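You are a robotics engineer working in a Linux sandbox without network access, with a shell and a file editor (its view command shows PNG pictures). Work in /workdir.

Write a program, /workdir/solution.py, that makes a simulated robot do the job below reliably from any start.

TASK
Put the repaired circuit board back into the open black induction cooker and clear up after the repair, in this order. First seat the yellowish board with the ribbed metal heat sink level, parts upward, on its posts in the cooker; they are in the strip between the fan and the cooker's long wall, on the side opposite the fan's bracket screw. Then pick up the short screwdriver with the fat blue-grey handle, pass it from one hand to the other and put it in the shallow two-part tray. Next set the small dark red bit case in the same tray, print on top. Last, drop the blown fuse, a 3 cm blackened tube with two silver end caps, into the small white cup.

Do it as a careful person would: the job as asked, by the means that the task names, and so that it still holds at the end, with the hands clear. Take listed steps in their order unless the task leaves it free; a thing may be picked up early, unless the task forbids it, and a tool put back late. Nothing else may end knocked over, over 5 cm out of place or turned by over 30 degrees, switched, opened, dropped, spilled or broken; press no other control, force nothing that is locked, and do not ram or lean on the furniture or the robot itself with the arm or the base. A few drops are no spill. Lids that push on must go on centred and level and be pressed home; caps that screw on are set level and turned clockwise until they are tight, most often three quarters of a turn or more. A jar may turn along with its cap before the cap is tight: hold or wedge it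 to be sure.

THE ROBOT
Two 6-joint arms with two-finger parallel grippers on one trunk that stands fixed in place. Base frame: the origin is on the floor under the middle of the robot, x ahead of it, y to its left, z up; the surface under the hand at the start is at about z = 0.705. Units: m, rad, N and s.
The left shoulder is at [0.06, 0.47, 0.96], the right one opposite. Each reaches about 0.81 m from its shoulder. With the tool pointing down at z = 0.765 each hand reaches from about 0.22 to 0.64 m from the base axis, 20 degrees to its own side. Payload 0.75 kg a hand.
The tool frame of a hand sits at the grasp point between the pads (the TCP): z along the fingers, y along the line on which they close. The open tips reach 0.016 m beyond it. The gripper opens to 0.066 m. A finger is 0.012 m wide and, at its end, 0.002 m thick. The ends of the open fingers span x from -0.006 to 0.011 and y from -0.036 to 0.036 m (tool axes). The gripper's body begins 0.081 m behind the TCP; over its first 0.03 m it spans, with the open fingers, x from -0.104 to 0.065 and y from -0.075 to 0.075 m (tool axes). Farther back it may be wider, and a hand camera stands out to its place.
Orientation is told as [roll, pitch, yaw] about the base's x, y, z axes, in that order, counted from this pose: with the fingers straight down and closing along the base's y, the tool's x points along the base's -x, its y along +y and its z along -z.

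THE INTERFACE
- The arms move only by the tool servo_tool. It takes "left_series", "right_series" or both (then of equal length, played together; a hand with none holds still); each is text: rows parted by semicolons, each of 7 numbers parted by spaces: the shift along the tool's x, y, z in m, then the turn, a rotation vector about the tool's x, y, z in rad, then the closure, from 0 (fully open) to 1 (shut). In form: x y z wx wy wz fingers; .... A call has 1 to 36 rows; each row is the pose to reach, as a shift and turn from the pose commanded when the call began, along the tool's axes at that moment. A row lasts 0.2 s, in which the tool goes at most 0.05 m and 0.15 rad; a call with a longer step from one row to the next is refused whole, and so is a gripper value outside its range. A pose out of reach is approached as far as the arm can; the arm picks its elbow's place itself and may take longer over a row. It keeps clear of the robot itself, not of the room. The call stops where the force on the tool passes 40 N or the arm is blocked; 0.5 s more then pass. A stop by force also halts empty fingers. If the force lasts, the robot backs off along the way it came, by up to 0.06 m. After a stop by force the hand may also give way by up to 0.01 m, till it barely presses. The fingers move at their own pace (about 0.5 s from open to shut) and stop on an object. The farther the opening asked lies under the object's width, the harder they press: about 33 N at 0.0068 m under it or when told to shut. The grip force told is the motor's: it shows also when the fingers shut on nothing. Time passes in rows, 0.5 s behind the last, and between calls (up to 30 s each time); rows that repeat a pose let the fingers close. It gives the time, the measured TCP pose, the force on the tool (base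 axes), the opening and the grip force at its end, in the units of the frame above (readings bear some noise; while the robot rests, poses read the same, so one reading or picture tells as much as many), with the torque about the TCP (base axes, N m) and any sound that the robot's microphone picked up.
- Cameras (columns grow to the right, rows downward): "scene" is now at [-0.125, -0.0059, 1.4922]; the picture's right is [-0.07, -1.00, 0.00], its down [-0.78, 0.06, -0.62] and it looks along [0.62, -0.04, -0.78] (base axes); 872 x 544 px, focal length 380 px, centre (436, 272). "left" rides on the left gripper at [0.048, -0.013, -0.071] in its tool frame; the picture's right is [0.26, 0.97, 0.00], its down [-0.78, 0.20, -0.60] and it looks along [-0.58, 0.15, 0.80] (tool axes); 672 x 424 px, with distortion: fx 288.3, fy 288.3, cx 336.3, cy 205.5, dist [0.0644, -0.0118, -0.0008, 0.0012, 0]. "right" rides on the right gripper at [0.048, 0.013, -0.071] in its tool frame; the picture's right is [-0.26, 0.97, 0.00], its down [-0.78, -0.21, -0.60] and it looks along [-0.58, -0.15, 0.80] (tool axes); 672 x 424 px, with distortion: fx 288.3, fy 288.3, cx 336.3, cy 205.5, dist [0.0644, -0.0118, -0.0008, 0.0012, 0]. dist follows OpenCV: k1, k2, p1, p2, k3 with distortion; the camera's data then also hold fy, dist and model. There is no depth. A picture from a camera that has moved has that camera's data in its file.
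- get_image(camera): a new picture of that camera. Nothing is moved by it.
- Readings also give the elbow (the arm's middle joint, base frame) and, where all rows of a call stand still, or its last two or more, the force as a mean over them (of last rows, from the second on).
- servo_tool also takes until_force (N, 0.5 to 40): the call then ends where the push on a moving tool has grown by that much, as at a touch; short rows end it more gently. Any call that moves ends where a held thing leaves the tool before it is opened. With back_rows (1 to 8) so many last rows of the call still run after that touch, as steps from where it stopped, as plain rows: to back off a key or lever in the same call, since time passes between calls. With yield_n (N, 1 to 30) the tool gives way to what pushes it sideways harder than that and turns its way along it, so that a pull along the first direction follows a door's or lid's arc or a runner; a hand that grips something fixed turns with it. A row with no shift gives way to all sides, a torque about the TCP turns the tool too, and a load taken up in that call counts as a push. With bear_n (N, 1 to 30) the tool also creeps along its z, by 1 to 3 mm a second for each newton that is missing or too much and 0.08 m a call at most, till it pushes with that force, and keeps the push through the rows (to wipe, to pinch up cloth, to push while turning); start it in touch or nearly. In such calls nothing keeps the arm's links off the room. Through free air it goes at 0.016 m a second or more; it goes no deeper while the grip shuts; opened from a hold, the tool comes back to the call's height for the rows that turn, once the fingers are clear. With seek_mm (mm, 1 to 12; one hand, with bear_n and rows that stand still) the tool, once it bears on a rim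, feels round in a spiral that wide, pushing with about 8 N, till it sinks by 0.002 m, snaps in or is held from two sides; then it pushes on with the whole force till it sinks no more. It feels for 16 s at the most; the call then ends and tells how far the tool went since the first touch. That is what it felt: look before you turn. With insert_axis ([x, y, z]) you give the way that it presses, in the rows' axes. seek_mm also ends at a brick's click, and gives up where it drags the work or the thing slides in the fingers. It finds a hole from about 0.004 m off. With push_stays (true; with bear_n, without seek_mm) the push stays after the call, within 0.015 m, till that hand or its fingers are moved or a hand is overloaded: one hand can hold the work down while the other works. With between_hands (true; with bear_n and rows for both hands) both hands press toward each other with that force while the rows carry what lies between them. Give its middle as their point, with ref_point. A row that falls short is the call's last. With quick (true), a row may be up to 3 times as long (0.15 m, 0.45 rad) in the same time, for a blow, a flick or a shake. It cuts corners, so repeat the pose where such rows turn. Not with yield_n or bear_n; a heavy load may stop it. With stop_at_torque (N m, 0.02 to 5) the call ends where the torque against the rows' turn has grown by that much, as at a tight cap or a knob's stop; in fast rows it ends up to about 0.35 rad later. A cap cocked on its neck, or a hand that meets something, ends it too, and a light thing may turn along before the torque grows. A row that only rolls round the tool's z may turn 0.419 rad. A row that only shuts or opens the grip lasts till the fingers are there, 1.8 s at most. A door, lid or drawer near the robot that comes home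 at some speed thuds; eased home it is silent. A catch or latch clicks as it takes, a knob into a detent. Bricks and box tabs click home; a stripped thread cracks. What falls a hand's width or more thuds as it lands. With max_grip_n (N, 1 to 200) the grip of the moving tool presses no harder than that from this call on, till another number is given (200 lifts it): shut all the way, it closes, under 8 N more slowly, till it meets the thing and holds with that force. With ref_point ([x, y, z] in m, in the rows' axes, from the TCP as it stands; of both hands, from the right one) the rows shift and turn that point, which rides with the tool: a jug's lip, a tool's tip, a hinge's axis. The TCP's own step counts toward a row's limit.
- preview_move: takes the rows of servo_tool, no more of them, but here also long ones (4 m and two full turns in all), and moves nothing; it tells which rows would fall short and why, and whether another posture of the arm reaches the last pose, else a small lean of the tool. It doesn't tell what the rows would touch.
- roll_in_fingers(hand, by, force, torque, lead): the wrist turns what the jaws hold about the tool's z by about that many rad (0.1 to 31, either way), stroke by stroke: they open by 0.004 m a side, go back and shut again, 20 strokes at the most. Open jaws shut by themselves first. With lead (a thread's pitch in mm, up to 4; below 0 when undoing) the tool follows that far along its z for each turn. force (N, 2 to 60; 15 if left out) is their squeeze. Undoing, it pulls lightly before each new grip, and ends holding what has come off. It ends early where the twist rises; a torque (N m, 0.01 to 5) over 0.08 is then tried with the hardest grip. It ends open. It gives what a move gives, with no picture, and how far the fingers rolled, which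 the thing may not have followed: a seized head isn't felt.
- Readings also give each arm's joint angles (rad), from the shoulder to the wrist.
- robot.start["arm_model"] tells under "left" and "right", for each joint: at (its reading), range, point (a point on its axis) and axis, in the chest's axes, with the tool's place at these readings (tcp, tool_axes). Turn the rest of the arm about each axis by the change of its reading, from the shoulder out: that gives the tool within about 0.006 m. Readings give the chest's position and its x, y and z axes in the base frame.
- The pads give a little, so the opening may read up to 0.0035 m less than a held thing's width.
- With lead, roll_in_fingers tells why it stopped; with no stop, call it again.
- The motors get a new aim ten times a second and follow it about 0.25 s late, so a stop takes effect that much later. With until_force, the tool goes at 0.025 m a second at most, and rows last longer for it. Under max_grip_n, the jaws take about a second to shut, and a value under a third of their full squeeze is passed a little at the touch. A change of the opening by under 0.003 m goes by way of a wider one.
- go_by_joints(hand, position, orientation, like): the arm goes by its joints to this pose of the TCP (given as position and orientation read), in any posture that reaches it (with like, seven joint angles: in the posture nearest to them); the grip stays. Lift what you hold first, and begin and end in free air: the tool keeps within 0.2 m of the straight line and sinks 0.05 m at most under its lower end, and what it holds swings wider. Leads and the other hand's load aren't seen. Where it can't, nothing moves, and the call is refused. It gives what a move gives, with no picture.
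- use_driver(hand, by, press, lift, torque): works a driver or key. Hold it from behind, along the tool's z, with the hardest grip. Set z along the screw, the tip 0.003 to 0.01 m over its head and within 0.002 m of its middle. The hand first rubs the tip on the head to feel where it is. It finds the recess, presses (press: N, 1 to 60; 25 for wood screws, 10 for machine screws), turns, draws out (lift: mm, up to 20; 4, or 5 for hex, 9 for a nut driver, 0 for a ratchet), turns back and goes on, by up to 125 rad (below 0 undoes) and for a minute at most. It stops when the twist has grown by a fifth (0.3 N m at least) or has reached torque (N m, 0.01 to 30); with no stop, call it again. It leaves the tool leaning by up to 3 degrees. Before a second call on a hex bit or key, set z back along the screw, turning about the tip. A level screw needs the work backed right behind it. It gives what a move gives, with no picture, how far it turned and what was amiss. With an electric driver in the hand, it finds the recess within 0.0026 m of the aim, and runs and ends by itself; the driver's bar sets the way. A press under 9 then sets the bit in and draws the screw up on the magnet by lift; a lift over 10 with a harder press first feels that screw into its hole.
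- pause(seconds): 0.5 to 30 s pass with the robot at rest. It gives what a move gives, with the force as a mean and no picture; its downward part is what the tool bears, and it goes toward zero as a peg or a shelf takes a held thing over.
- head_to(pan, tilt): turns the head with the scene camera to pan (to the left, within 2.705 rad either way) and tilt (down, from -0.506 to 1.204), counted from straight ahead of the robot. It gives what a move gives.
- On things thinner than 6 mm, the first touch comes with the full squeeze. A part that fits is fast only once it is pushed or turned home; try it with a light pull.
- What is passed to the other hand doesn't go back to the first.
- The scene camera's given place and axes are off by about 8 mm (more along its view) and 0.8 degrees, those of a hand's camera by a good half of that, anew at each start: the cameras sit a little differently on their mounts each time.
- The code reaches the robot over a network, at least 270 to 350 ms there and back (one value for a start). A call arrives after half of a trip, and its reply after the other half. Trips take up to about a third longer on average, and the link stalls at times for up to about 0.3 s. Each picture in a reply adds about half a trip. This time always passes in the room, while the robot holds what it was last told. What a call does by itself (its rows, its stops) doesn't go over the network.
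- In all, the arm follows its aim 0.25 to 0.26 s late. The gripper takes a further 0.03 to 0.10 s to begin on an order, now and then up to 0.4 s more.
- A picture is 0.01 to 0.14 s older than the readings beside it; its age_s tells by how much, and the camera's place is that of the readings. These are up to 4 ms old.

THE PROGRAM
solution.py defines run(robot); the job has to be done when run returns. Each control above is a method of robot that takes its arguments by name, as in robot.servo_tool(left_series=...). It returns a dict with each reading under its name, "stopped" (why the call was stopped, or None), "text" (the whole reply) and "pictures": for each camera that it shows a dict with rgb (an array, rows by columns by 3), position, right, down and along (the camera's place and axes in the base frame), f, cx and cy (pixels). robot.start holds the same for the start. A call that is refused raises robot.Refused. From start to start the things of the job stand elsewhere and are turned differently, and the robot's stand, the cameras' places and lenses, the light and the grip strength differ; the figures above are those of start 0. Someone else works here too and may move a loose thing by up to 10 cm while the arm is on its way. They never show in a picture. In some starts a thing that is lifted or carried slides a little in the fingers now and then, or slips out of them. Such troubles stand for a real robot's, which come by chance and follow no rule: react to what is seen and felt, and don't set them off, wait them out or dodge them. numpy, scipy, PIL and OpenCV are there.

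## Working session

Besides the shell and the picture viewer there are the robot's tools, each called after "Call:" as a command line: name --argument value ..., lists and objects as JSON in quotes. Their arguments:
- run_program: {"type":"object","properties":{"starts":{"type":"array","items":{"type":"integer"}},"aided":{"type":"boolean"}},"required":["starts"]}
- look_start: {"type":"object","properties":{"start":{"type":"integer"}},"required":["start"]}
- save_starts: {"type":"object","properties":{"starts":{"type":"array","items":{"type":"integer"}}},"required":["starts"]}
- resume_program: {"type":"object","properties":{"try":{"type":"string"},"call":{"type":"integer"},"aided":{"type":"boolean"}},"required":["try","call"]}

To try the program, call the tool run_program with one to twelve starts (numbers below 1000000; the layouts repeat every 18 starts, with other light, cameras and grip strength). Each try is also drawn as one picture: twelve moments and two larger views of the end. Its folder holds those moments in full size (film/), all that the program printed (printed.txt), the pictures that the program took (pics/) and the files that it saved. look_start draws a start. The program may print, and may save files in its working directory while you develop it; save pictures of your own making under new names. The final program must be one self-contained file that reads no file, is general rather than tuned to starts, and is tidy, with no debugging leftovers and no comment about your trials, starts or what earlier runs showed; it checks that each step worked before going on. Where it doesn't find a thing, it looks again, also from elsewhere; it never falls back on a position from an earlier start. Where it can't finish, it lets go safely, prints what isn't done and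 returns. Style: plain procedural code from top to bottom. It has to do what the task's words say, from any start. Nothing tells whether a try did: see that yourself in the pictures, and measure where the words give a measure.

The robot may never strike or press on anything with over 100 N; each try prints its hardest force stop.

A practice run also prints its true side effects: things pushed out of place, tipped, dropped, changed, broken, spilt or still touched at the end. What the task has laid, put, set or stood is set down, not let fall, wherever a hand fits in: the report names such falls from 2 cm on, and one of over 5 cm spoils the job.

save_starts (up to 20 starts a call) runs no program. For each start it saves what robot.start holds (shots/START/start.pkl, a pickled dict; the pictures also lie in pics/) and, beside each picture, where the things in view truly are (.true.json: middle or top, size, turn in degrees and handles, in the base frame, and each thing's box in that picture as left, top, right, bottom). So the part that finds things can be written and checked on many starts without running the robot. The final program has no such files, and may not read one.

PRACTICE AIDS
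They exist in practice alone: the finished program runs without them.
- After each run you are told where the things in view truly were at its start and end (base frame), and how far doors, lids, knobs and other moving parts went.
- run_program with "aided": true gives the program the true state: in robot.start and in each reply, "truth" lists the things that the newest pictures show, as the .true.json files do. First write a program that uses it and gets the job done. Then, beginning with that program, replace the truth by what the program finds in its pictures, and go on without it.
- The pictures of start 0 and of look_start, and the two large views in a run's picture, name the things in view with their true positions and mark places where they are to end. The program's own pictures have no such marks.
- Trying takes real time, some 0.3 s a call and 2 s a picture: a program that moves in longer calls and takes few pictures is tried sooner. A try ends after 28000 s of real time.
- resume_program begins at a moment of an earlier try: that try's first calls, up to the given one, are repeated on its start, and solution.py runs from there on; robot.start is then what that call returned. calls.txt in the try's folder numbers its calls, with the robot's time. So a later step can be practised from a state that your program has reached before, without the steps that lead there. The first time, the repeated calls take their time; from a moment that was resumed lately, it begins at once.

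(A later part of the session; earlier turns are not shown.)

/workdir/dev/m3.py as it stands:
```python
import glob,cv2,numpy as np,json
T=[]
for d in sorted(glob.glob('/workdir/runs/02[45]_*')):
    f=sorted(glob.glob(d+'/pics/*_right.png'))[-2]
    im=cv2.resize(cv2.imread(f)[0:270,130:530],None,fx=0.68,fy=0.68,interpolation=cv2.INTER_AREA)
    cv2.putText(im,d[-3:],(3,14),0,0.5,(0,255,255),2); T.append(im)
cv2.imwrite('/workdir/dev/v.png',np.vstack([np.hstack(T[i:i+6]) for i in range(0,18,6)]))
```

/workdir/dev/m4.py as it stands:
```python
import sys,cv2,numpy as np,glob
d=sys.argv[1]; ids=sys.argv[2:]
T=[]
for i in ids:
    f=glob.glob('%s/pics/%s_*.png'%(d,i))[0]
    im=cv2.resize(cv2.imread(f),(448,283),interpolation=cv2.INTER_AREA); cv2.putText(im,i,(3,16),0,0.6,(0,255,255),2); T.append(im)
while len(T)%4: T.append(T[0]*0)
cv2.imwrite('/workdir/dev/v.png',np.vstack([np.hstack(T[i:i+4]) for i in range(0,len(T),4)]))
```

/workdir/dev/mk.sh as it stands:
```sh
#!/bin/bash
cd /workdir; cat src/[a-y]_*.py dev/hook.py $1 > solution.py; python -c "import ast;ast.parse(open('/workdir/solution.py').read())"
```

View /workdir/dev/v.png

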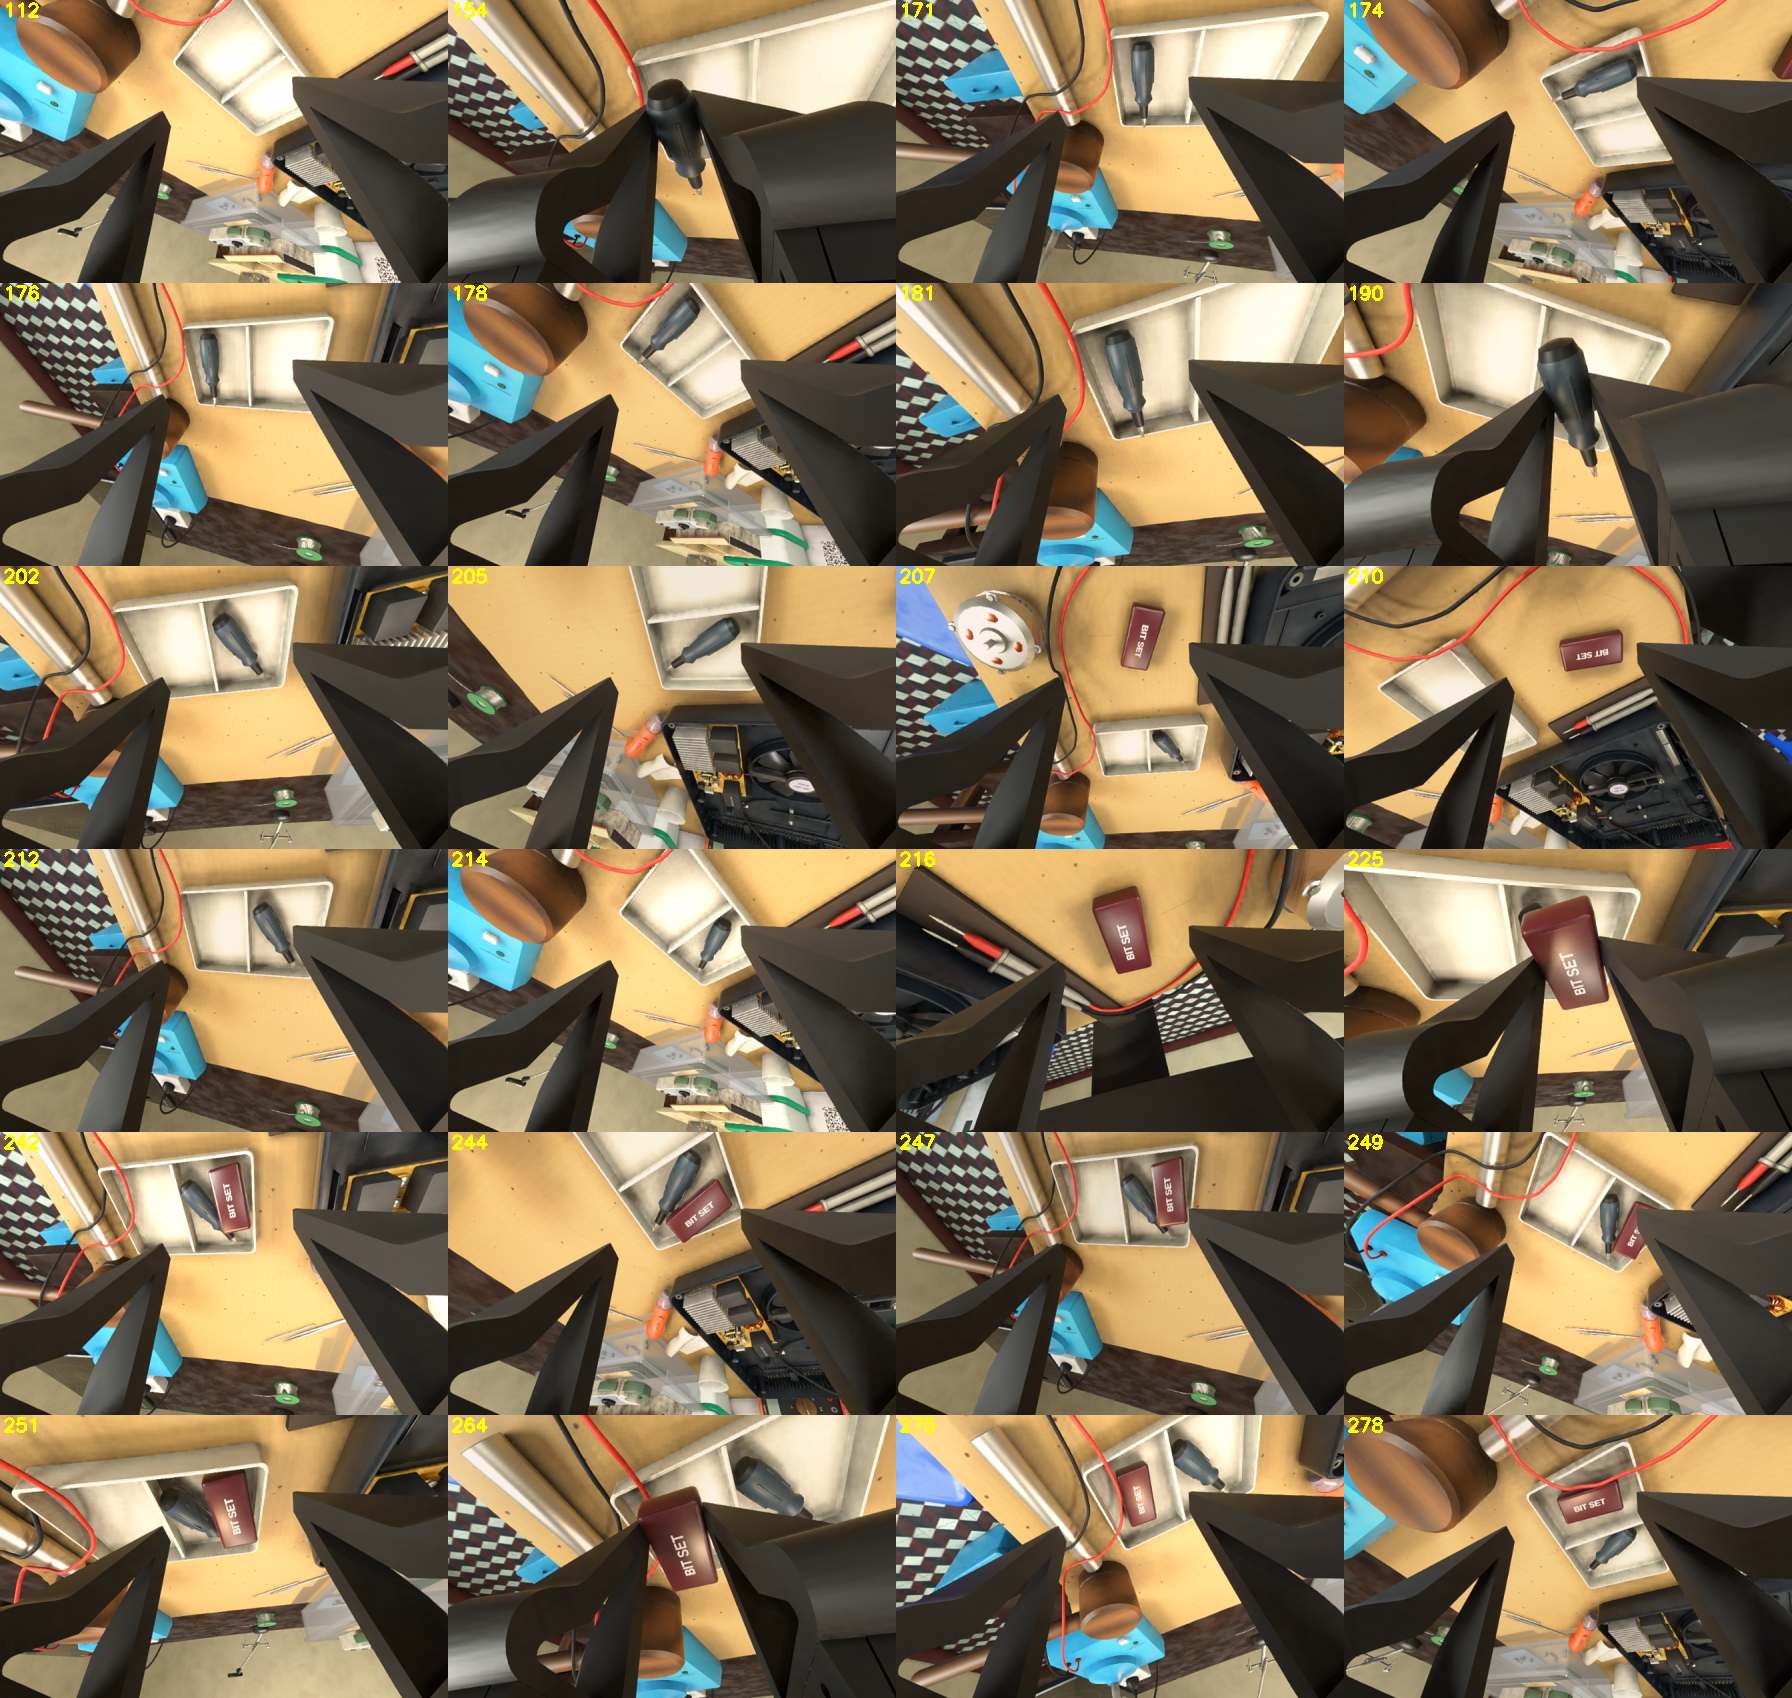

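```bash
cd /workdir; cat src/f_hold.py
```

```text
# ---------------------------------------------------------------- taking hold and letting go

# What fingers must not land on, as blocks in the frames of cooker (walls, board, bosses, fan), tray and cup.
COOKER_WALLS = [(-143, -138, -186, 186, 4), (138, 143, -186, 186, 4), (-143, 143, -186, -181, 4),
                (-143, 143, 181, 186, 4), (45, 126, -157, 13, 5), (-93, 35, -74, -52, -4),
                *[(x - 7, x + 7, y - 7, y + 7, 0) for x, y, _ in MARKS[:7] * 1000],
                *[(-24 - x, -24 + x, -67 - y, -67 + y, -12) for x, y in lathe((0, 61))[1:5, :2] * 1000]]
WALLS = {TRAY.name: [(-75, 75, -50, -48, 0), (-75, 75, 48, 50, 0),
                     *[(x - 1, x + 1, -50, 50, 0) for x in (-74, 0, 74)]],
         CUP.name: [(-27, 27, -27, 27, 0)]}
# The fingers open by this much more than a thing's width.
SLACK = 0.011


def grip_at(along, depth, lean, yaw=0.0, roll=0.0):
    """A hand pose astride a thing's x axis, with the fingertips so far below that axis."""
    tips = shift(depth * np.tan(lean), 0, -depth)
    return twist([along, 0, 0, roll, 0, 0]) @ turn(z=yaw) @ tips @ DOWN @ turn(y=-lean) @ shift(0, 0, -TIP)


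def grip_width(thing, grip):
    if thing is SCREWDRIVER and grip[0, 3] > 0.014:
        return 0.009
    return 0.026 if thing is BOARD else np.ptp(thing.points @ grip[:3, 1])


def over(pose):
    """Where the hand stops to look before it goes down to a pose."""
    return raised(pose @ shift(0.008, 0, -0.04), 0.008)


def workable(job, arm, pose):
    """Whether the hand can come down to this pose from above."""
    return all(feasible(job, arm, each) for each in (pose, raised(pose, 0.03), over(pose)))


def finger_room(job, thing, grip):
    """How far the open fingers would be from walls, and the shift along their closing line that it takes."""
    fixtures = [(job.cooker, COOKER_WALLS)] + [(job.last_seen[n], WALLS[n]) for n in WALLS if n in job.last_seen]
    hand, ways = job.last_seen[thing.name] @ grip, []
    for aside in (0, 0.004, -0.004):
        fingers = carry(hand @ shift(0, aside, 0), finger_points(grip_width(thing, grip) + SLACK))
        room = min(block_gap(frame, blocks, fingers).min() for frame, blocks in fixtures)
        ways.append((min(room, 0.003) - abs(aside) / 5, aside))
    return max(ways)


def ranked_grips(job, arm, thing, *choices):
    """The grips within reach, in bands of like worth: first those that suit the arm and keep off walls.

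    The choices are lists of grips, the favoured list first. Places where grips were tried before lose favour.
    """
    ways = []
    for rank, grips in enumerate(choices):
        for grip in grips:
            hand = job.last_seen[thing.name] @ grip
            if workable(job, arm, hand):
                tries = sum(norm(hand[:3, 3] - place) < 0.008 for place in job.tried)
                ways.append((0.35 * rank + 0.25 * tries - 150 * finger_room(job, thing, grip)[0] + strain(arm, hand)
                             + tilt_of(hand @ DOWN)**2 + 0.02 * abs(joints_for(arm, hand)[5]), grip))
    if not ways:
        raise OutOfReach(f"the {arm.name} hand cannot reach the {thing.name}")
    ways.sort(key=lambda way: way[0])
    return [[grip for _, grip in band] for _, band in groupby(ways, lambda way: (way[0] - ways[0][0]) // 0.3)]


def take_hold(job, arm, thing, grip, resting):
    """Shut the fingers on a thing. Resting is a pose of the hand in which it could be set down."""
    set_fingers(job, arm, 0, force=18 if thing is FUSE else 200)
    width = grip_width(thing, grip)
    least = max(width - 0.007, 0.0018)
    if not least < arm.opening < width + 0.0017:
        raise Setback(f"the {arm.name} hand missed the {thing.name}")
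    unroll = turn(x=np.arctan(grip[2, 1] / grip[1, 1])) if thing is SCREWDRIVER else np.eye(4)
    arm.load = Record(thing=thing, pose=inv(grip) @ unroll, least_opening=least, resting=resting)
    job.fallen = None


def pick(job, arm, thing, grip):
    """Take hold of a thing, by a grip given in its frame, after a last look from above it."""
    travel(job, arm, over(job.last_seen[thing.name] @ grip), within=0.005)
    if not confirm(job, arm, thing):
        raise Setback(f"the {thing.name} is no longer where it was")
    goal = job.last_seen[thing.name] @ grip @ shift(0, finger_room(job, thing, grip)[1], 0)
    job.tried.append(goal[:3, 3])
    set_fingers(job, arm, grip_width(thing, grip) + SLACK)
    move(job, arm, raised(goal, 0.03), within=0.003, pace=0.012)
    move(job, arm, raised(goal, 0.011), within=0.0013, pace=0.008)
    touch_down(job, arm, goal)
    shortfall = where(arm)[2, 3] - goal[2, 3]
    if shortfall > 0.0015:
        touch_down(job, arm, raised(goal, -min(shortfall, 0.003)))
    miss = step_to(goal, where(arm))[:3] * [1, 0, 1]
    take_hold(job, arm, thing, grip @ shift(*miss), where(arm))


def carry_to(job, arm, pose, **options):
    """Bring the held thing to a pose."""
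    move(job, arm, pose @ inv(arm.load.pose), **options)


def lift(job, arm, gap):
    """Go straight up until fingers and load are so far over the bench."""
    height = next((h for h in np.arange(0.005, 0.1, 0.005) if tip_gap(job, arm, raised(where(arm), h)) > gap), 0.1)
    move(job, arm, raised(where(arm), height), within=0.008, pace=0.01)


def let_go(job, arm):
    """Open the fingers a little and draw them back."""
    if arm.load:
        job.last_seen[arm.load.thing.name] = where(arm) @ arm.load.pose
    arm.load = None
    set_fingers(job, arm, arm.opening + 0.008)
    move(job, arm, where(arm) @ shift(0, 0, -0.03), pace=0.008)
    lift(job, arm, 0.03)


def set_down(job, arm, goal):
    """Lower the hand from over the goal until its load rests, and let go."""
    move(job, arm, raised(goal, 0.028), within=0.002, pace=0.012)
    move(job, arm, raised(goal, 0.006), within=0.0015, pace=0.008)
    touch_down(job, arm, raised(goal, -0.0015))
    let_go(job, arm)


def put_back(job, arm):
    travel(job, arm, over(arm.load.resting), within=0.006)
    set_down(job, arm, raised(arm.load.resting, 0.003))


# ---------------------------------------------------------------- room in the tray

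CELL = 0.001
TRAY_FLOOR = -0.019


def case_grips(along):
    return [shift(0, 0, -0.008) @ grip_at(along, 0.005 * (1 - lean), lean, yaw)
            for lean, yaw in product(np.arange(5) * 0.12, [0, np.pi])]


def clutter(views, plane, half, background):
    """Which cells round a pose's origin differ from the colour that most background cells have."""
    grid = plane_grid(plane, half, CELL)
    odd, shown = np.zeros((2, *grid.shape[:2]))
    for view in views:
        seen, picture = visible(view, grid), tones(sample(view.image, project(view, grid)))
        if (seen & background).any():
            change = picture - np.median(picture[seen & background], axis=0)
            odd += seen & ((change[..., 0] < -0.85) | (change[..., 1] < -0.4) | (change[..., 2] > 0.7))
            shown += seen
    return odd > 0.4 * np.maximum(shown, 1)


def room_map(free):
    """For each cell the distance to the nearest one that is not free; negative inside those."""
    inside, outside = [cv2.distanceTransform(np.uint8(cells), cv2.DIST_L2, 5) for cells in (free, ~free)]
    return (inside - outside) * CELL


def room_at(room, points):
    cells = np.clip(np.round(points[..., :2] / CELL).astype(int) + len(room) // 2, 0, len(room) - 1)
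    return room[cells[..., 1], cells[..., 0]]


def survey_tray(job, arm, but=None):
    """Find the tray, and map the room between its walls and beside all but one thing in or over it."""
    tray = find(job, arm, TRAY)
    x, y, _ = np.moveaxis(abs(plane_grid(np.eye(4), 0.11, CELL)), 2, 0)
    inside = (0.0015 < x) & (x < 0.0725) & (y < 0.0475)
    taken = clutter(job.views, tray @ shift(0, 0, -0.003), 0.11, inside) & inside
    if but:
        cells = plane_grid(inv(job.last_seen[but.name]) @ tray, 0.11, CELL)
        taken &= (abs(cells) > but.points.max(0) + 0.008)[..., :2].any(2)
    taken = cv2.morphologyEx(np.uint8(taken), cv2.MORPH_OPEN, np.ones((2, 2))) > 0
    job.tray_room = room_map(inside), room_map(~taken)


def tray_way(job, arm, thing, grips, side):
    """The best way to lay a thing in one part of the tray: its merit, its pose in the tray's frame, the grip."""
    def merits(spots, points):
        within, beside = [room_at(room, spots[:, None] + points).min(1) for room in job.tray_room]
        return np.minimum(within, 0.006) + within / 30, np.minimum(beside, 0.006) - 0.009 * (beside < 0)

    tray = job.last_seen[TRAY.name]
    fingers = finger_points(np.ptp(thing.points[:, 1]) + 0.004)
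    filled = np.concatenate([thing.points * [x / 8, y / 5, 0] for x, y in np.ndindex(9, 6)])
    footprint = np.unique(np.round(filled / 0.002), axis=0) * 0.002
    spots = box(side * np.arange(17, 58, 2), np.arange(-24, 25, 2), [0])
    rolls = np.arange(-4, 5) * 0.15 if thing is SCREWDRIVER else [0]
    ways = []
    for yaw in np.arange(36) * np.pi / 18:
        body = np.array(merits(spots, carry(turn(z=yaw), footprint)))
        best = [k for k in np.argsort(-2 * body[0] - body[1] + abs(spots[:, 1]) / 100)[:80] if body[0, k] > 0]
        for grip, roll, pitch in product(grips, rolls, [0, 0.15, -0.15]) if best else ():
            pose = turn(z=yaw) @ turn(y=pitch) @ turn(x=roll)
            ends = carry(pose @ grip, fingers)
            height = TRAY_FLOOR - min(carry(pose, thing.points)[:, 2].min(), ends[:, 2].min() - 0.001)
            from_walls, from_others = np.minimum(body[:, best], merits(spots[best], ends[ends[:, 2] + height < 0.004]))
            merit = 2 * from_walls + 4 * np.minimum(from_walls - 0.003, 0) + from_others
            merit -= 0.012 * tilt_of(pose @ grip @ DOWN)**2 + 0.008 * roll**2
            pose = shift(*spots[best][merit.argmax(), :2], height) @ pose
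            gap = min(lamp_gap(job, raised(tray @ pose @ grip, 0.04)), 0.045)
            ways.append((merit.max() + 0.06 * gap - 0.03 * abs(pitch), pose, grip))
    ways.sort(key=lambda way: -way[0])
    return next((way for way in ways if workable(job, arm, tray @ way[1] @ way[2])), (-1, None, None))


def tray_place(job, arm, thing, *choices):
    """Where in the tray to lay a thing, and by which grip from the first list of grips that serves.

    The screwdriver leaves a part for the case.
    """
    for grips in choices:
        ways = []
        for side in (1, -1):
            merit, place, grip = tray_way(job, arm, thing, grips, side)
            if thing is SCREWDRIVER:
                merit += 1.5 * max(tray_way(job, arm, CASE, case_grips(0)[:6], -side)[0], -0.1)
            ways.append((merit, place, grip))
        _, place, grip = max(ways, key=lambda way: way[0])
        if place is not None:
            return place, grip
    raise OutOfReach(f"the {arm.name} hand cannot reach the tray")


def lay_in_tray(job, arm):
    """Set the held thing down in the tray, which is sought again if it has been moved."""
    place, grip = tray_place(job, arm, arm.load.thing, [inv(arm.load.pose)])
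    travel(job, arm, over(job.last_seen[TRAY.name] @ place @ grip), within=0.006)
    if confirm(job, arm, TRAY):
        set_down(job, arm, job.last_seen[TRAY.name] @ place @ grip)
    else:
        survey_tray(job, arm)


def rests_in_tray(job, thing):
    """Whether the thing, as last seen, lies down in the tray, with neither end up on a wall."""
    pose = job.last_seen[thing.name]
    if not in_tray(job, pose[:3, 3]):
        return False
    x, y, z = carry(inv(job.last_seen[TRAY.name]) @ pose, thing.points).T
    ends = [z[thing.points[:, 0] * end > 0.9 * thing.points[:, 0].max()].mean() for end in (1, -1)]
    return abs(x).max() < 0.077 and abs(y).max() < 0.052 and np.mean(ends) < -0.0025 and max(ends) < 0.001
```

```bash
cd /workdir; cat dev/hook.py; cat dev/full.py; ls src; wc -l src/*
```

```text
# ======================= dev hooks
import pickle as _pk, time as _time
DEV = Record(views=[], moves=[], truth={}, job=None, notes=[], calls=0, reads=[], t=0, was={}, inhand={})
_print, _out = print, open('dev.txt', 'w')
def print(*a): _print(*a, file=_out, flush=True)
_take_reading = take_reading
def take_reading(job, r):
    _take_reading(job, r); DEV.t = r['time']
    DEV.reads.append((r['time'], len(DEV.views), {h: (a.q.copy(), r[h + '_ft_force'], r[h + '_wrist_torque'], r[h + '_opening'], r[h + '_grasp_force']) for h, a in job.arms.items()}, r['stopped']))
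    for line in r['text'].split('\n'):
        if any(w in line.lower() for w in ('sound', 'heard', 'thud', 'click')): print('  SOUND t%.0f' % DEV.t, line[:120])
def watch(job, v):
    held = {NAMES[n][0]: h for h, (n, p) in v.held.items()}
    for n, t in v.truth.items():
        if 'centre' not in t or n in ('stiff wire offcut', 'capacitor', 'relay', 'long bolt', 'bridge rectifier', 'power transistor', 'ceramic terminal'): continue
        c = np.array(t['centre']); w = DEV.was.get(n)
        if n in held:
            a = job.arms[held[n]]; P = job.cooker @ inv(true_cooker()) @ shift(*c); name = a.load.thing.name
            mine = where(a) @ a.load.pose @ shift(0, 0, -NAMES[name][1])
            print('  held', held[n][0], name, 'v%d' % v.n, 'true-mine (tool) %.1f %.1f %.1f' % tuple((P - mine)[:3, 3] @ where(a)[:3, :3] * 1e3), 'yaw %.0f/%.0f tilt %.0f/%.0f' % (t['yaw'], np.degrees(heading(mine[:3, 0])), t['tilt'], np.degrees(tilt_of(mine))))
            DEV.was[n] = None; continue
        if w is not None and (norm(c - w[0]) > 0.0035 or abs((t.get('yaw', 0) - w[1] + 180) % 360 - 180) > 6) and 'lead' not in n and 'cord' not in n:
            print('  MOVED', n, 'v%d-%d' % (w[2], v.n), (c - w[0]).round(3), 'yaw %.0f' % (t.get('yaw', 0) - w[1]), 'tilt', t.get('tilt'))
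        DEV.was[n] = (c, t.get('yaw', 0), v.n)
def _truth(r):
    for t in (r.get('truth') or []): DEV.truth[t['name']] = t
_take_view, _follow, _set_up = take_view, follow, set_up
def set_up(robot):
    DEV.job = _set_up(robot); _truth(robot.start)
    get = robot.get_image
    def get_image(**k):
        r = get(**k); _truth(r); DEV.now = {t['name']: t for t in (r.get('truth') or [])}; return r
    try: robot.get_image = get_image
    except Exception as e: print('no hook', e)
    return DEV.job
def take_view(job, arm=None, of_load=False):
    v = _take_view(job, arm, of_load); v.load_solids = v.loads; v.t = DEV.t; v.n = len(DEV.views); v.truth = dict(getattr(DEV, 'now', {}))
    v.held = {h: (a.load.thing.name, a.load.pose.copy()) for h, a in job.arms.items() if a.load}; v.errors = {h: a.error.copy() for h, a in job.arms.items()}; v.cooker = job.cooker
    v.state = {h: (a.q.copy(), a.opening) for h, a in job.arms.items()}
    v.jpg = cv2.imencode('.jpg', np.uint8(v.image)[:, :, ::-1], [cv2.IMWRITE_JPEG_QUALITY, 98, cv2.IMWRITE_JPEG_SAMPLING_FACTOR, cv2.IMWRITE_JPEG_SAMPLING_FACTOR_444])[1]
    DEV.views.append(v)
    try: watch(job, v)
    except Exception as e: print('watch failed', repr(e))
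    return v
def follow(job, arm, path, free=True):
    q = arm.q.copy(); s = _follow(job, arm, path, free)
    DEV.moves.append((arm.name, len(path), q, path[-1], arm.q.copy(), joint_angles(arm, arm.command), arm.sag.copy(), s, len(DEV.views)))
    if s: print('stop: v%d' % len(DEV.views), s[:110], arm.q.round(2))
    return s
def keep():
    vs = [{k: (x.name if k == 'arm' and x else x) for k, x in vars(v).items() if k not in ('image', 'hands')} for v in DEV.views]
    j = DEV.job
    for a in j.arms.values(): a.load = None
    _pk.dump(dict(views=vs, moves=DEV.moves, reads=DEV.reads, truth=DEV.truth, arms=j.arms, cooker=j.cooker, lamp=j.lamp, notes=DEV.notes, last=j.last_seen, true=true_cooker()), open('log.pkl', 'wb'))
NAMES = {'board': ('cooker circuit board', -0.0117), 'screwdriver': ('stubby screwdriver', 0), 'fuse': ('blackened fuse', 0), 'bit case': ('dark red bit case', 0.008), 'tray': ('sorting tray', 0.011), 'cup': ('parts washing cup', 0.025)}
def true_cooker():
    T = DEV.truth
    if not hasattr(DEV, 'ck'):
        for n, off in [('fan bracket screw', (0.081, 0.061)), ('cooker fan rotor', (0.017, 0.068)), ('induction cooker base', (0, 0)), ('cooker circuit board', (-0.048, 0.113)), ('lamp shade', (-0.207, 0.326)), ('parts washing cup', (-0.19, -0.1))]:
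            if n in T:
                c = np.array(T[n]['centre'][:2]) + off
                DEV.ck = shift(0.4026 + round((c[0] - 0.4) / 0.05) * 0.05, 0.084 + round((c[1] - 0.084) / 0.05) * 0.05, 0.735) @ turn(z=np.radians(2)); break
        else: return DEV.job.cooker
    return DEV.ck
def versus(thing, pose):
    n, dz = NAMES[thing.name]; t = getattr(DEV, 'now', {}).get(n)
    if not t or pose is None: return '[?]'
    P = DEV.job.cooker @ inv(true_cooker()) @ shift(*t['centre']) @ turn(z=np.radians(t['yaw'])) @ shift(0, 0, dz)
    s = 360 / thing.symmetry if thing.symmetry else 1e-9
    return '[%.1f %.1f %.1f %.0f t%d]' % (*((pose - P)[:3, 3] * 1e3), (np.degrees(heading(pose[:3, 0]) - heading(P[:3, 0])) + s / 2) % s - s / 2, t['tilt'])
def mm(six): return '(%.1f %.1f %.1f|%.1f %.1f %.1f)' % (*(six[:3] * 1e3), *np.degrees(six[3:]))
_fits_near = fits_near
def fits_near(job, thing, views, plane, reach, swing=np.pi):
    F = _fits_near(job, thing, views, plane, reach, swing)
    DEV.notes.append(('fit', thing.name, [v.n for v in views], plane, reach, F, [v.pose for v in views]))
    if thing.name in NAMES and getattr(DEV, 'loud', 0): print(' fit', thing.name, [v.n for v in views], *['%.2f' % f[0] for f in F[:2]], versus(thing, F[0][1]))
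    return F
_run, _see, _take_hold, _tray_place, _confirm, _judge, _calibrate, _feel, _contents, _find_cooker = run, see_through, take_hold, tray_place, confirm, judge, calibrate, feel_board, shows_contents, find_cooker
T0 = _time.time()
def see_through(job, step, name):
    print('== %s v%d t%.0f real %.0fs cpu %.0f' % (step.__name__, len(DEV.views), DEV.t, _time.time() - T0, _time.process_time()))
    ok = _see(job, step, name)
    if not ok: _print('NOT DONE', name)
    return ok
def take_hold(job, arm, thing, grip, resting):
    try: _take_hold(job, arm, thing, grip, resting)
    finally: print(' hold', arm.name[0], thing.name, 'v%d open %.1f lean %.2f' % (len(DEV.views), arm.opening * 1e3, tilt_of(where(arm) @ DOWN)))
def tray_place(job, arm, thing, *grips):
    W = _tray_place(job, arm, thing, *grips); p, g = W; DEV.notes.append(('place', thing.name, job.tray_room, p, g, len(DEV.views)))
    print(' place', thing.name, '%.0f %.0f %.0f yaw %.0f roll %.2f pitch %.2f lean %.2f' % (*p[:3, 3] * 1e3, np.degrees(heading(p[:3, 0])), np.arcsin(p[2, 1]), np.arcsin(p[2, 0]), tilt_of(g @ DOWN))); return W
def judge(*a):
    r = _judge(*a); DEV.scores = getattr(DEV, 'scores', [])[-8:] + [r[0]]; return r
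def confirm(job, arm, thing):
    before = job.last_seen[thing.name]; ok = _confirm(job, arm, thing); now = job.last_seen[thing.name]
    print(' confirm', thing.name, 'v%d %.2f' % (len(DEV.views) - 1, max(DEV.scores[-2:])), versus(thing, before), '->', versus(thing, now), '' if ok else 'FAILED'); return ok
def calibrate(job, view, least_score=6):
    n = _calibrate(job, view, least_score); DEV.marks = getattr(DEV, 'marks', []) + [n]; return n
def feel_board(job, arm):
    before = arm.load.pose; _feel(job, arm)
    print(' feel v%d %.2f' % (len(DEV.views) - 1, max(DEV.scores[-6:])), mm(step_to(before, arm.load.pose)))
def shows_contents(view, cup):
    r = _contents(view, cup); print(' contents v%d' % view.n, r); return r
def find_cooker(job):
    c = _find_cooker(job); t = true_cooker()
    print(' cooker', mm(step_to(t, c)), 'lamp', ((job.lamp - t[:3, 3] - [0.2024, -0.305, 0.266]) * 1e3).round()); return c
def run(robot):
    DEV.loud = 1
    try: _run(robot); take_view(DEV.job)
    except Exception:
        import traceback; print(traceback.format_exc()); _print('CRASH', traceback.format_exc()[-300:])
    finally: keep(); print('marks', ''.join(map(str, getattr(DEV, 'marks', []))), 't%.0f real %.0fs cpu %.0f' % (DEV.t, _time.time() - T0, _time.process_time()))
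a_base.py
b_poses.py
c_calib.py
d_find.py
e_look.py
f_hold.py
g_steps.py
h_run.py
  352 src/a_base.py
  161 src/b_poses.py
  106 src/c_calib.py
  268 src/d_find.py
  124 src/e_look.py
  246 src/f_hold.py
  225 src/g_steps.py
   53 src/h_run.py
 1535 total
```

```bash
cd /workdir; ls runs/028_start354/pics | grep png | tr '\n' ' '; echo; sed -n '86,125p' runs/028_start354/calls.txt | tr '\n' ';'; cat src/e_look.py
```

```text
000_left.png 000_right.png 000_scene.png 007_scene.png 010_left.png 012_left.png 015_left.png 017_left.png 020_left.png 022_left.png 025_left.png 029_right.png 031_right.png 034_right.png 036_right.png 039_right.png 041_right.png 044_right.png 049_right.png 052_right.png 055_right.png 070_right.png 075_right.png 080_right.png 083_right.png 092_right.png 094_right.png 097_right.png 099_right.png 103_left.png 106_left.png 109_left.png 124_right.png 127_right.png 132_left.png 135_left.png 137_left.png 140_left.png 142_left.png 164_right.png 176_right.png 178_right.png 181_right.png 183_right.png 185_right.png 187_right.png 190_right.png 198_right.png 208_right.png 210_right.png 214_left.png 217_left.png 219_left.png 221_left.png 223_left.png 232_left.png 242_left.png 244_left.png 
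86 268.9 s get_image;87 272.3 s servo_tool;88 273.6 s servo_tool;89 275.0 s servo_tool;90 276.1 s servo_tool;91 277.2 s servo_tool;92 278.3 s servo_tool;93 280.2 s servo_tool;94 282.3 s servo_tool;95 285.7 s servo_tool;96 287.3 s servo_tool;97 289.8 s servo_tool;98 293.8 s servo_tool;99 298.6 s servo_tool;100 299.1 s get_image;101 306.1 s servo_tool;102 306.5 s get_image;103 323.6 s servo_tool;104 326.0 s servo_tool;105 329.2 s servo_tool;106 329.6 s get_image;107 341.5 s servo_tool;108 341.9 s get_image;109 356.2 s servo_tool;110 356.5 s get_image;111 367.9 s servo_tool;112 368.3 s get_image;113 385.2 s servo_tool;114 385.6 s get_image;115 388.8 s servo_tool;116 390.0 s servo_tool;117 391.6 s servo_tool;118 393.2 s servo_tool;119 394.6 s servo_tool;120 396.7 s servo_tool;121 399.0 s servo_tool;122 401.2 s servo_tool;123 405.5 s servo_tool;124 410.2 s servo_tool;125 411.5 s servo_tool;

# ---------------------------------------------------------------- looking for things

LIKELY = 0.3


def find_cooker(job):
    """Draw the hands back from the bench, and find cooker and lamp with the scene camera."""
    for arm in job.arms.values():
        here = where(arm)
        if here[0, 3] > 0.28 and here[2, 3] > 0.93:
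            move(job, arm, placed(here, np.array([0.27, here[1, 3], here[2, 3]])), within=0.03)
        park(job, arm)
    for pan, tilt in [(0.0, 0.95), (0.15, 0.85), (-0.15, 1.05)]:
        take_reading(job, job.robot.head_to(pan=pan, tilt=tilt))
        job.scene = take_view(job)
        score, cooker = fits_near(job, COOKER, [job.scene], shift(0.45, 0.05, BOSS_HEIGHT), 0.2, swing=0.7)[0]
        if score > LIKELY:
            job.lamp = fits_near(job, LAMP, [job.scene], shift(0.7, -0.1, LAMP.level), 0.25)[0][1][:3, 3]
            return shift(*cooker[:2, 3], BOSS_HEIGHT) @ turn(z=heading(cooker[:3, 0]))
    raise Trouble("the cooker was not found")


def get_bearings(job):
    """Find the cooker and calibrate both arms on it."""
    begin_calibration(job, find_cooker(job))
    for arm in job.arms.values():
        views = []
        for pose in survey_poses(job, arm):
            travel(job, arm, pose)
            views.append(take_view(job, arm))
        park(job, arm)
        for least_score in (14, 6):
            marks = sum(calibrate(job, view, least_score) for view in views)
        if marks < 10:
            raise Setback(f"the {arm.name} arm could not be calibrated")
    job.lamp = job.lamp + (job.cooker - job.rough_cooker)[:3, 3]
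    return True


def crossing(sightings, level):
    """Where lines of sight (view, pose) meet, drawn weakly toward a height."""
    rows, targets = [[0, 0, 0.05]], [0.05 * level]
    for view, pose in sightings:
        ray = pose[:3, 3] - view.pose[:3, 3]
        across = np.eye(3) - np.outer(ray, ray) / (ray @ ray)
        rows += list(across)
        targets += list(across @ pose[:3, 3])
    return np.linalg.lstsq(rows, targets, rcond=None)[0]


def as_left(job, thing, pose):
    """Whether a pose is where the thing was left in the tray, whose shaded walls may weaken its match."""
    return (thing.name in job.last_seen and ground_at(job, thing, pose[:3, 3]) == PALE
            and norm((pose - job.last_seen[thing.name])[:3, 3]) < 0.015)


def sight(job, arm, thing, place, yaws):
    """Look at a place from two sides. Returns what may be the thing: each with score, pose and the views."""
    distance = look_distance(thing) + (0.07 if arm.load else 0)
    first = look_at(job, arm, place, distance, yaws[0])
    fits = sorted(fits_near(job, thing, [first], shift(*place), 0.12),
                  key=lambda fit: 0.7 * norm(fit[1][:3, 3] - place) - fit[0])
    guesses = [pose for score, pose in fits if score > LIKELY][:3]
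    if not guesses:
        return []
    views, finds = [first, look_at(job, arm, guesses[0][:3, 3], distance, yaws[1], earlier=first)], []
    for guess in guesses:
        _, again = fits_near(job, thing, views[1:], guess, 0.03, swing=0.4)[0]
        centre = crossing(zip(views, [guess, again]), place[2])
        if abs(centre[2] - thing.level) < 0.004:
            centre[2] = thing.level
        if TABLE_HEIGHT - 0.003 < centre[2] < thing.level + 0.045:
            score, pose = fits_near(job, thing, views, placed(guess, centre), 0.006, swing=0.2)[0]
            finds.append((score + 0.1 * as_left(job, thing, pose), pose, views))
    return finds


def places_to_look(job, arm, thing):
    """Where the thing may be, likeliest first."""
    if thing.name in job.last_seen:
        last = job.last_seen[thing.name][:3, 3]
        yield from [last + [x, y, 0] for x, y in [(0, 0), (0.07, 0), (0, 0.08), (-0.08, 0), (0, -0.08)]]
    if thing in (TRAY, CASE, CUP):
        plane = shift(job.cooker[0, 3] + 0.06, job.cooker[1, 3] + 0.15 * arm.side, thing.level)
        yield from [pose[:3, 3] for _, pose in fits_near(job, thing, [job.scene], plane, 0.26)[:3]]
    for x, y in [(0, 0.09), (0.08, 0.09), (-0.06, 0), (0.06, -0.08), (-0.04, 0.28), (0.12, 0.28), (0.2, 0.05)]:
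        yield np.r_[carry(job.cooker, [x, y * arm.side, 0])[:2], thing.level]


def find(job, arm, thing):
    """Look for the thing, the second time from other sides. The longer it takes, the weaker a match may be."""
    park(job, other(job, arm))
    if not arm.load and arm.closure:
        set_fingers(job, arm, FULL_OPENING)
    finds, bar = [], thing.sure
    for yaws in ([0.1, -1.3 * arm.side], [-0.8 * arm.side, 0.7 * arm.side]):
        for place in places_to_look(job, arm, thing):
            with suppress(OutOfReach):
                finds += sight(job, arm, thing, place, yaws)
            score, pose, job.views = max(finds, key=lambda found: found[0], default=(0, None, []))
            if score > bar:
                job.last_seen[thing.name], job.scores[thing.name] = pose, score
                return pose
            bar -= 0.003
    raise Trouble(f"the {thing.name} was not found")


def confirm(job, arm, thing):
    """Look from where the hand is whether the thing is still in its place, and note that place afresh.

    The fingers may hide much of it, so a weaker match will do each time it has been sought anew.
    """
    views, pose = [take_view(job, arm)], job.last_seen[thing.name]
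    ground = ground_at(job, thing, pose[:3, 3])
    _, nearby = search(thing, views, pose, 0.005, [0], ground, fine_cell(thing))[0]
    fits = [judge(thing, views, start, [0.003, 0.003, 0.0001, 0.001, 0.001, 0.02], ground) for start in (pose, nearby)]
    score, pose = max(fits, key=lambda fit: fit[0])
    if score < min(LIKELY, 0.6 * job.scores[thing.name]) * 0.88**job.doubts.count(thing.name):
        job.doubts.append(thing.name)
        return False
    job.last_seen[thing.name] = pose
    return True
```

View /workdir/runs/028_start354/film.png

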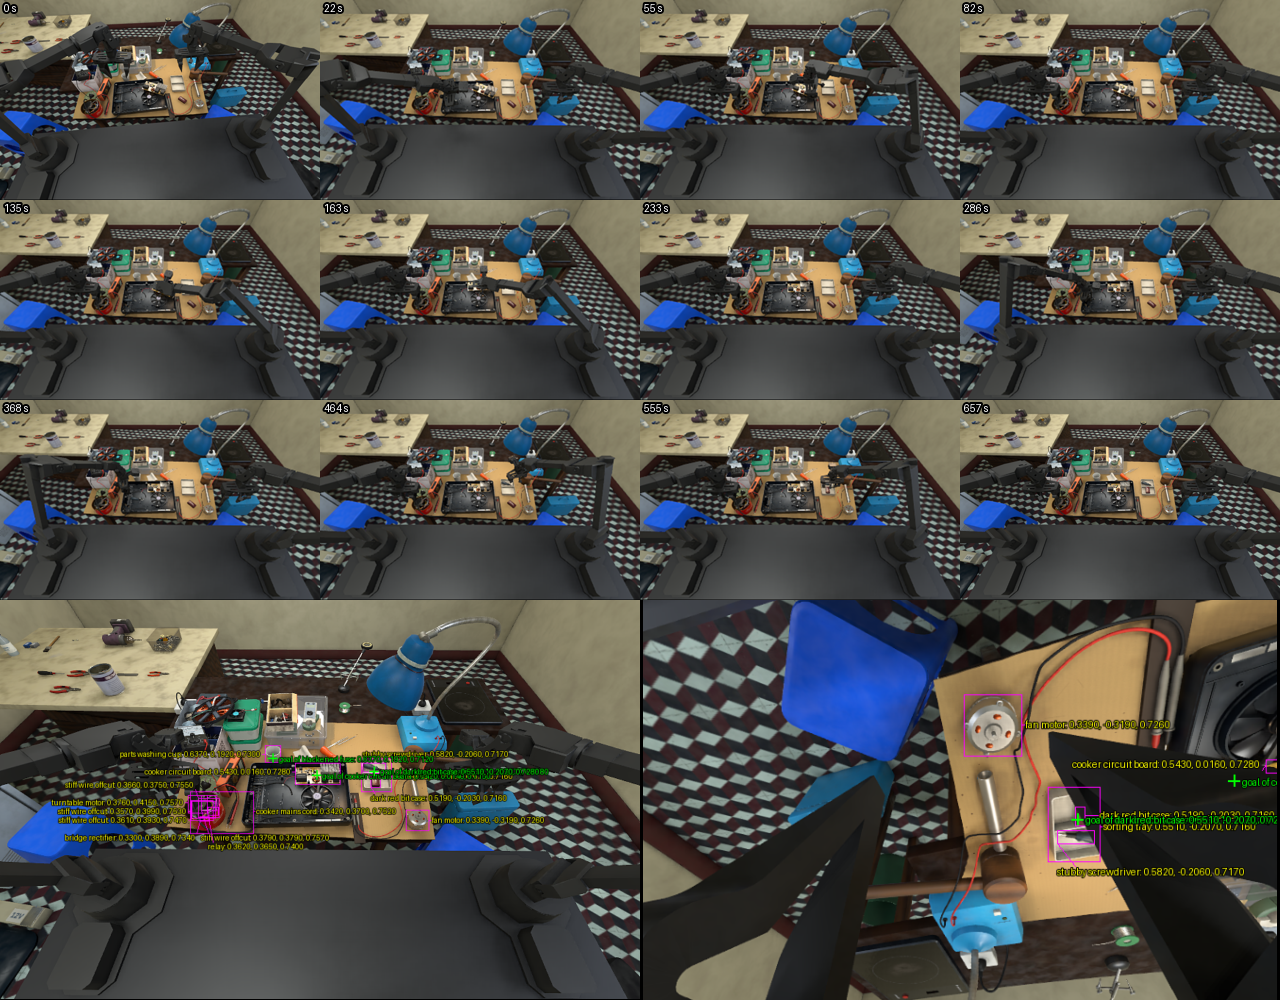

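```bash
cd /workdir; python dev/m4.py runs/028_start354 103 106 109 132 135 137 140 142; cp dev/v.png dev/v1.png; python dev/m4.py runs/027_start346 224 234 236; python - <<'E'
import cv2,numpy as np,glob
a=cv2.imread('/workdir/dev/v1.png'); b=cv2.imread('/workdir/dev/v.png')
cv2.imwrite('/workdir/dev/v1.png',np.vstack([a,b]))
E
sed -i 's/02\[45\]_/02[78]_/' dev/m3.py; python dev/m3.py
```

```text
(no output)
```

View /workdir/dev/v1.png

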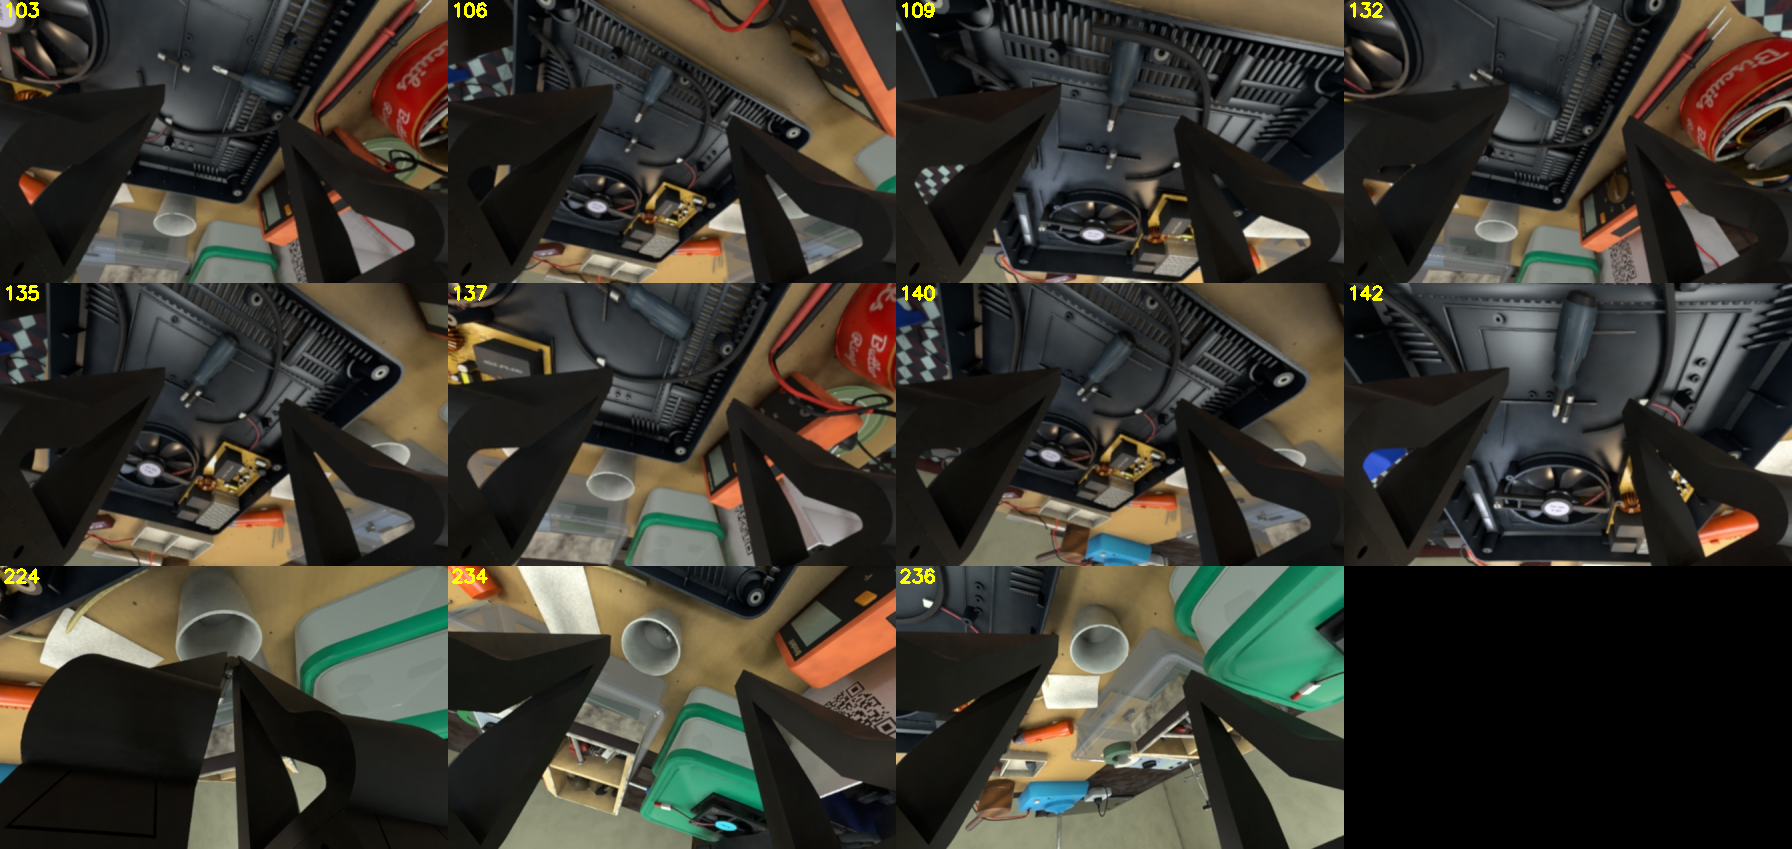

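View /workdir/dev/v.png

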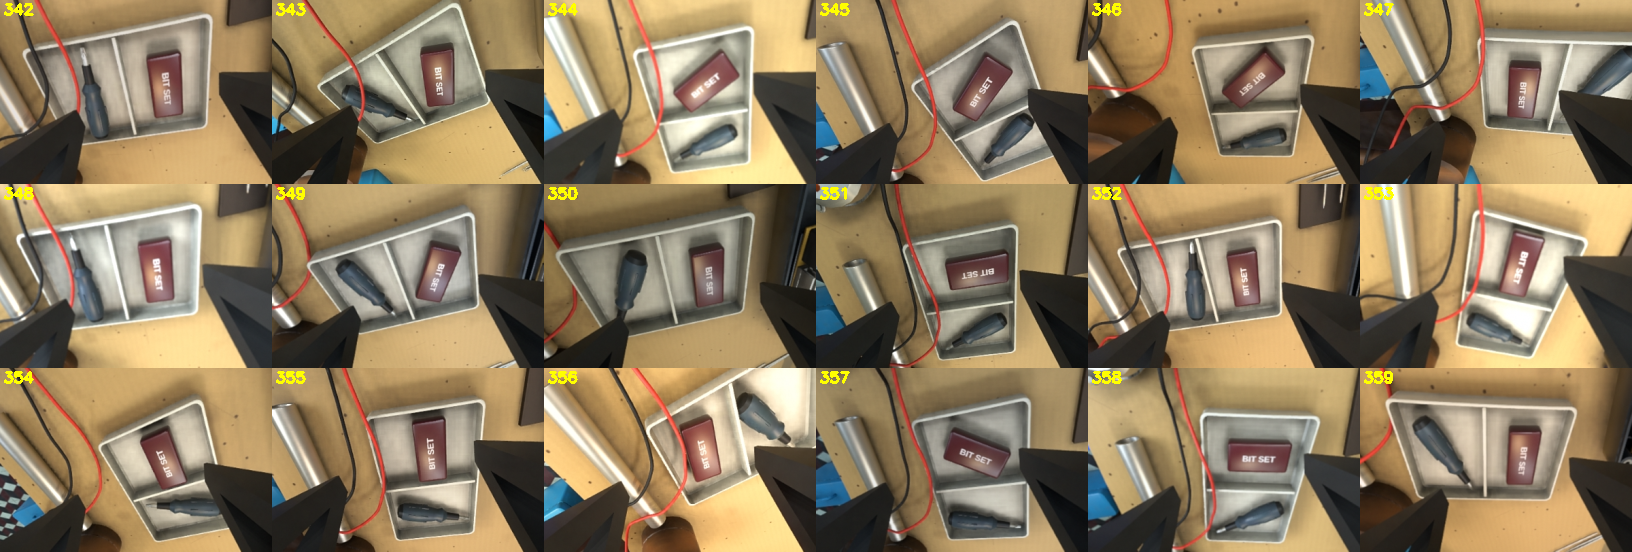

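```bash
cd /workdir; dev/mk.sh dev/full.py; python - <<'E'
import cv2
im=cv2.imread('/workdir/runs/027_start346/pics/234_left.png')[60:180,245:365]
cv2.imwrite('/workdir/dev/v.png',cv2.resize(im,None,fx=4,fy=4,interpolation=cv2.INTER_CUBIC))
E
```

```text
(no output)
```

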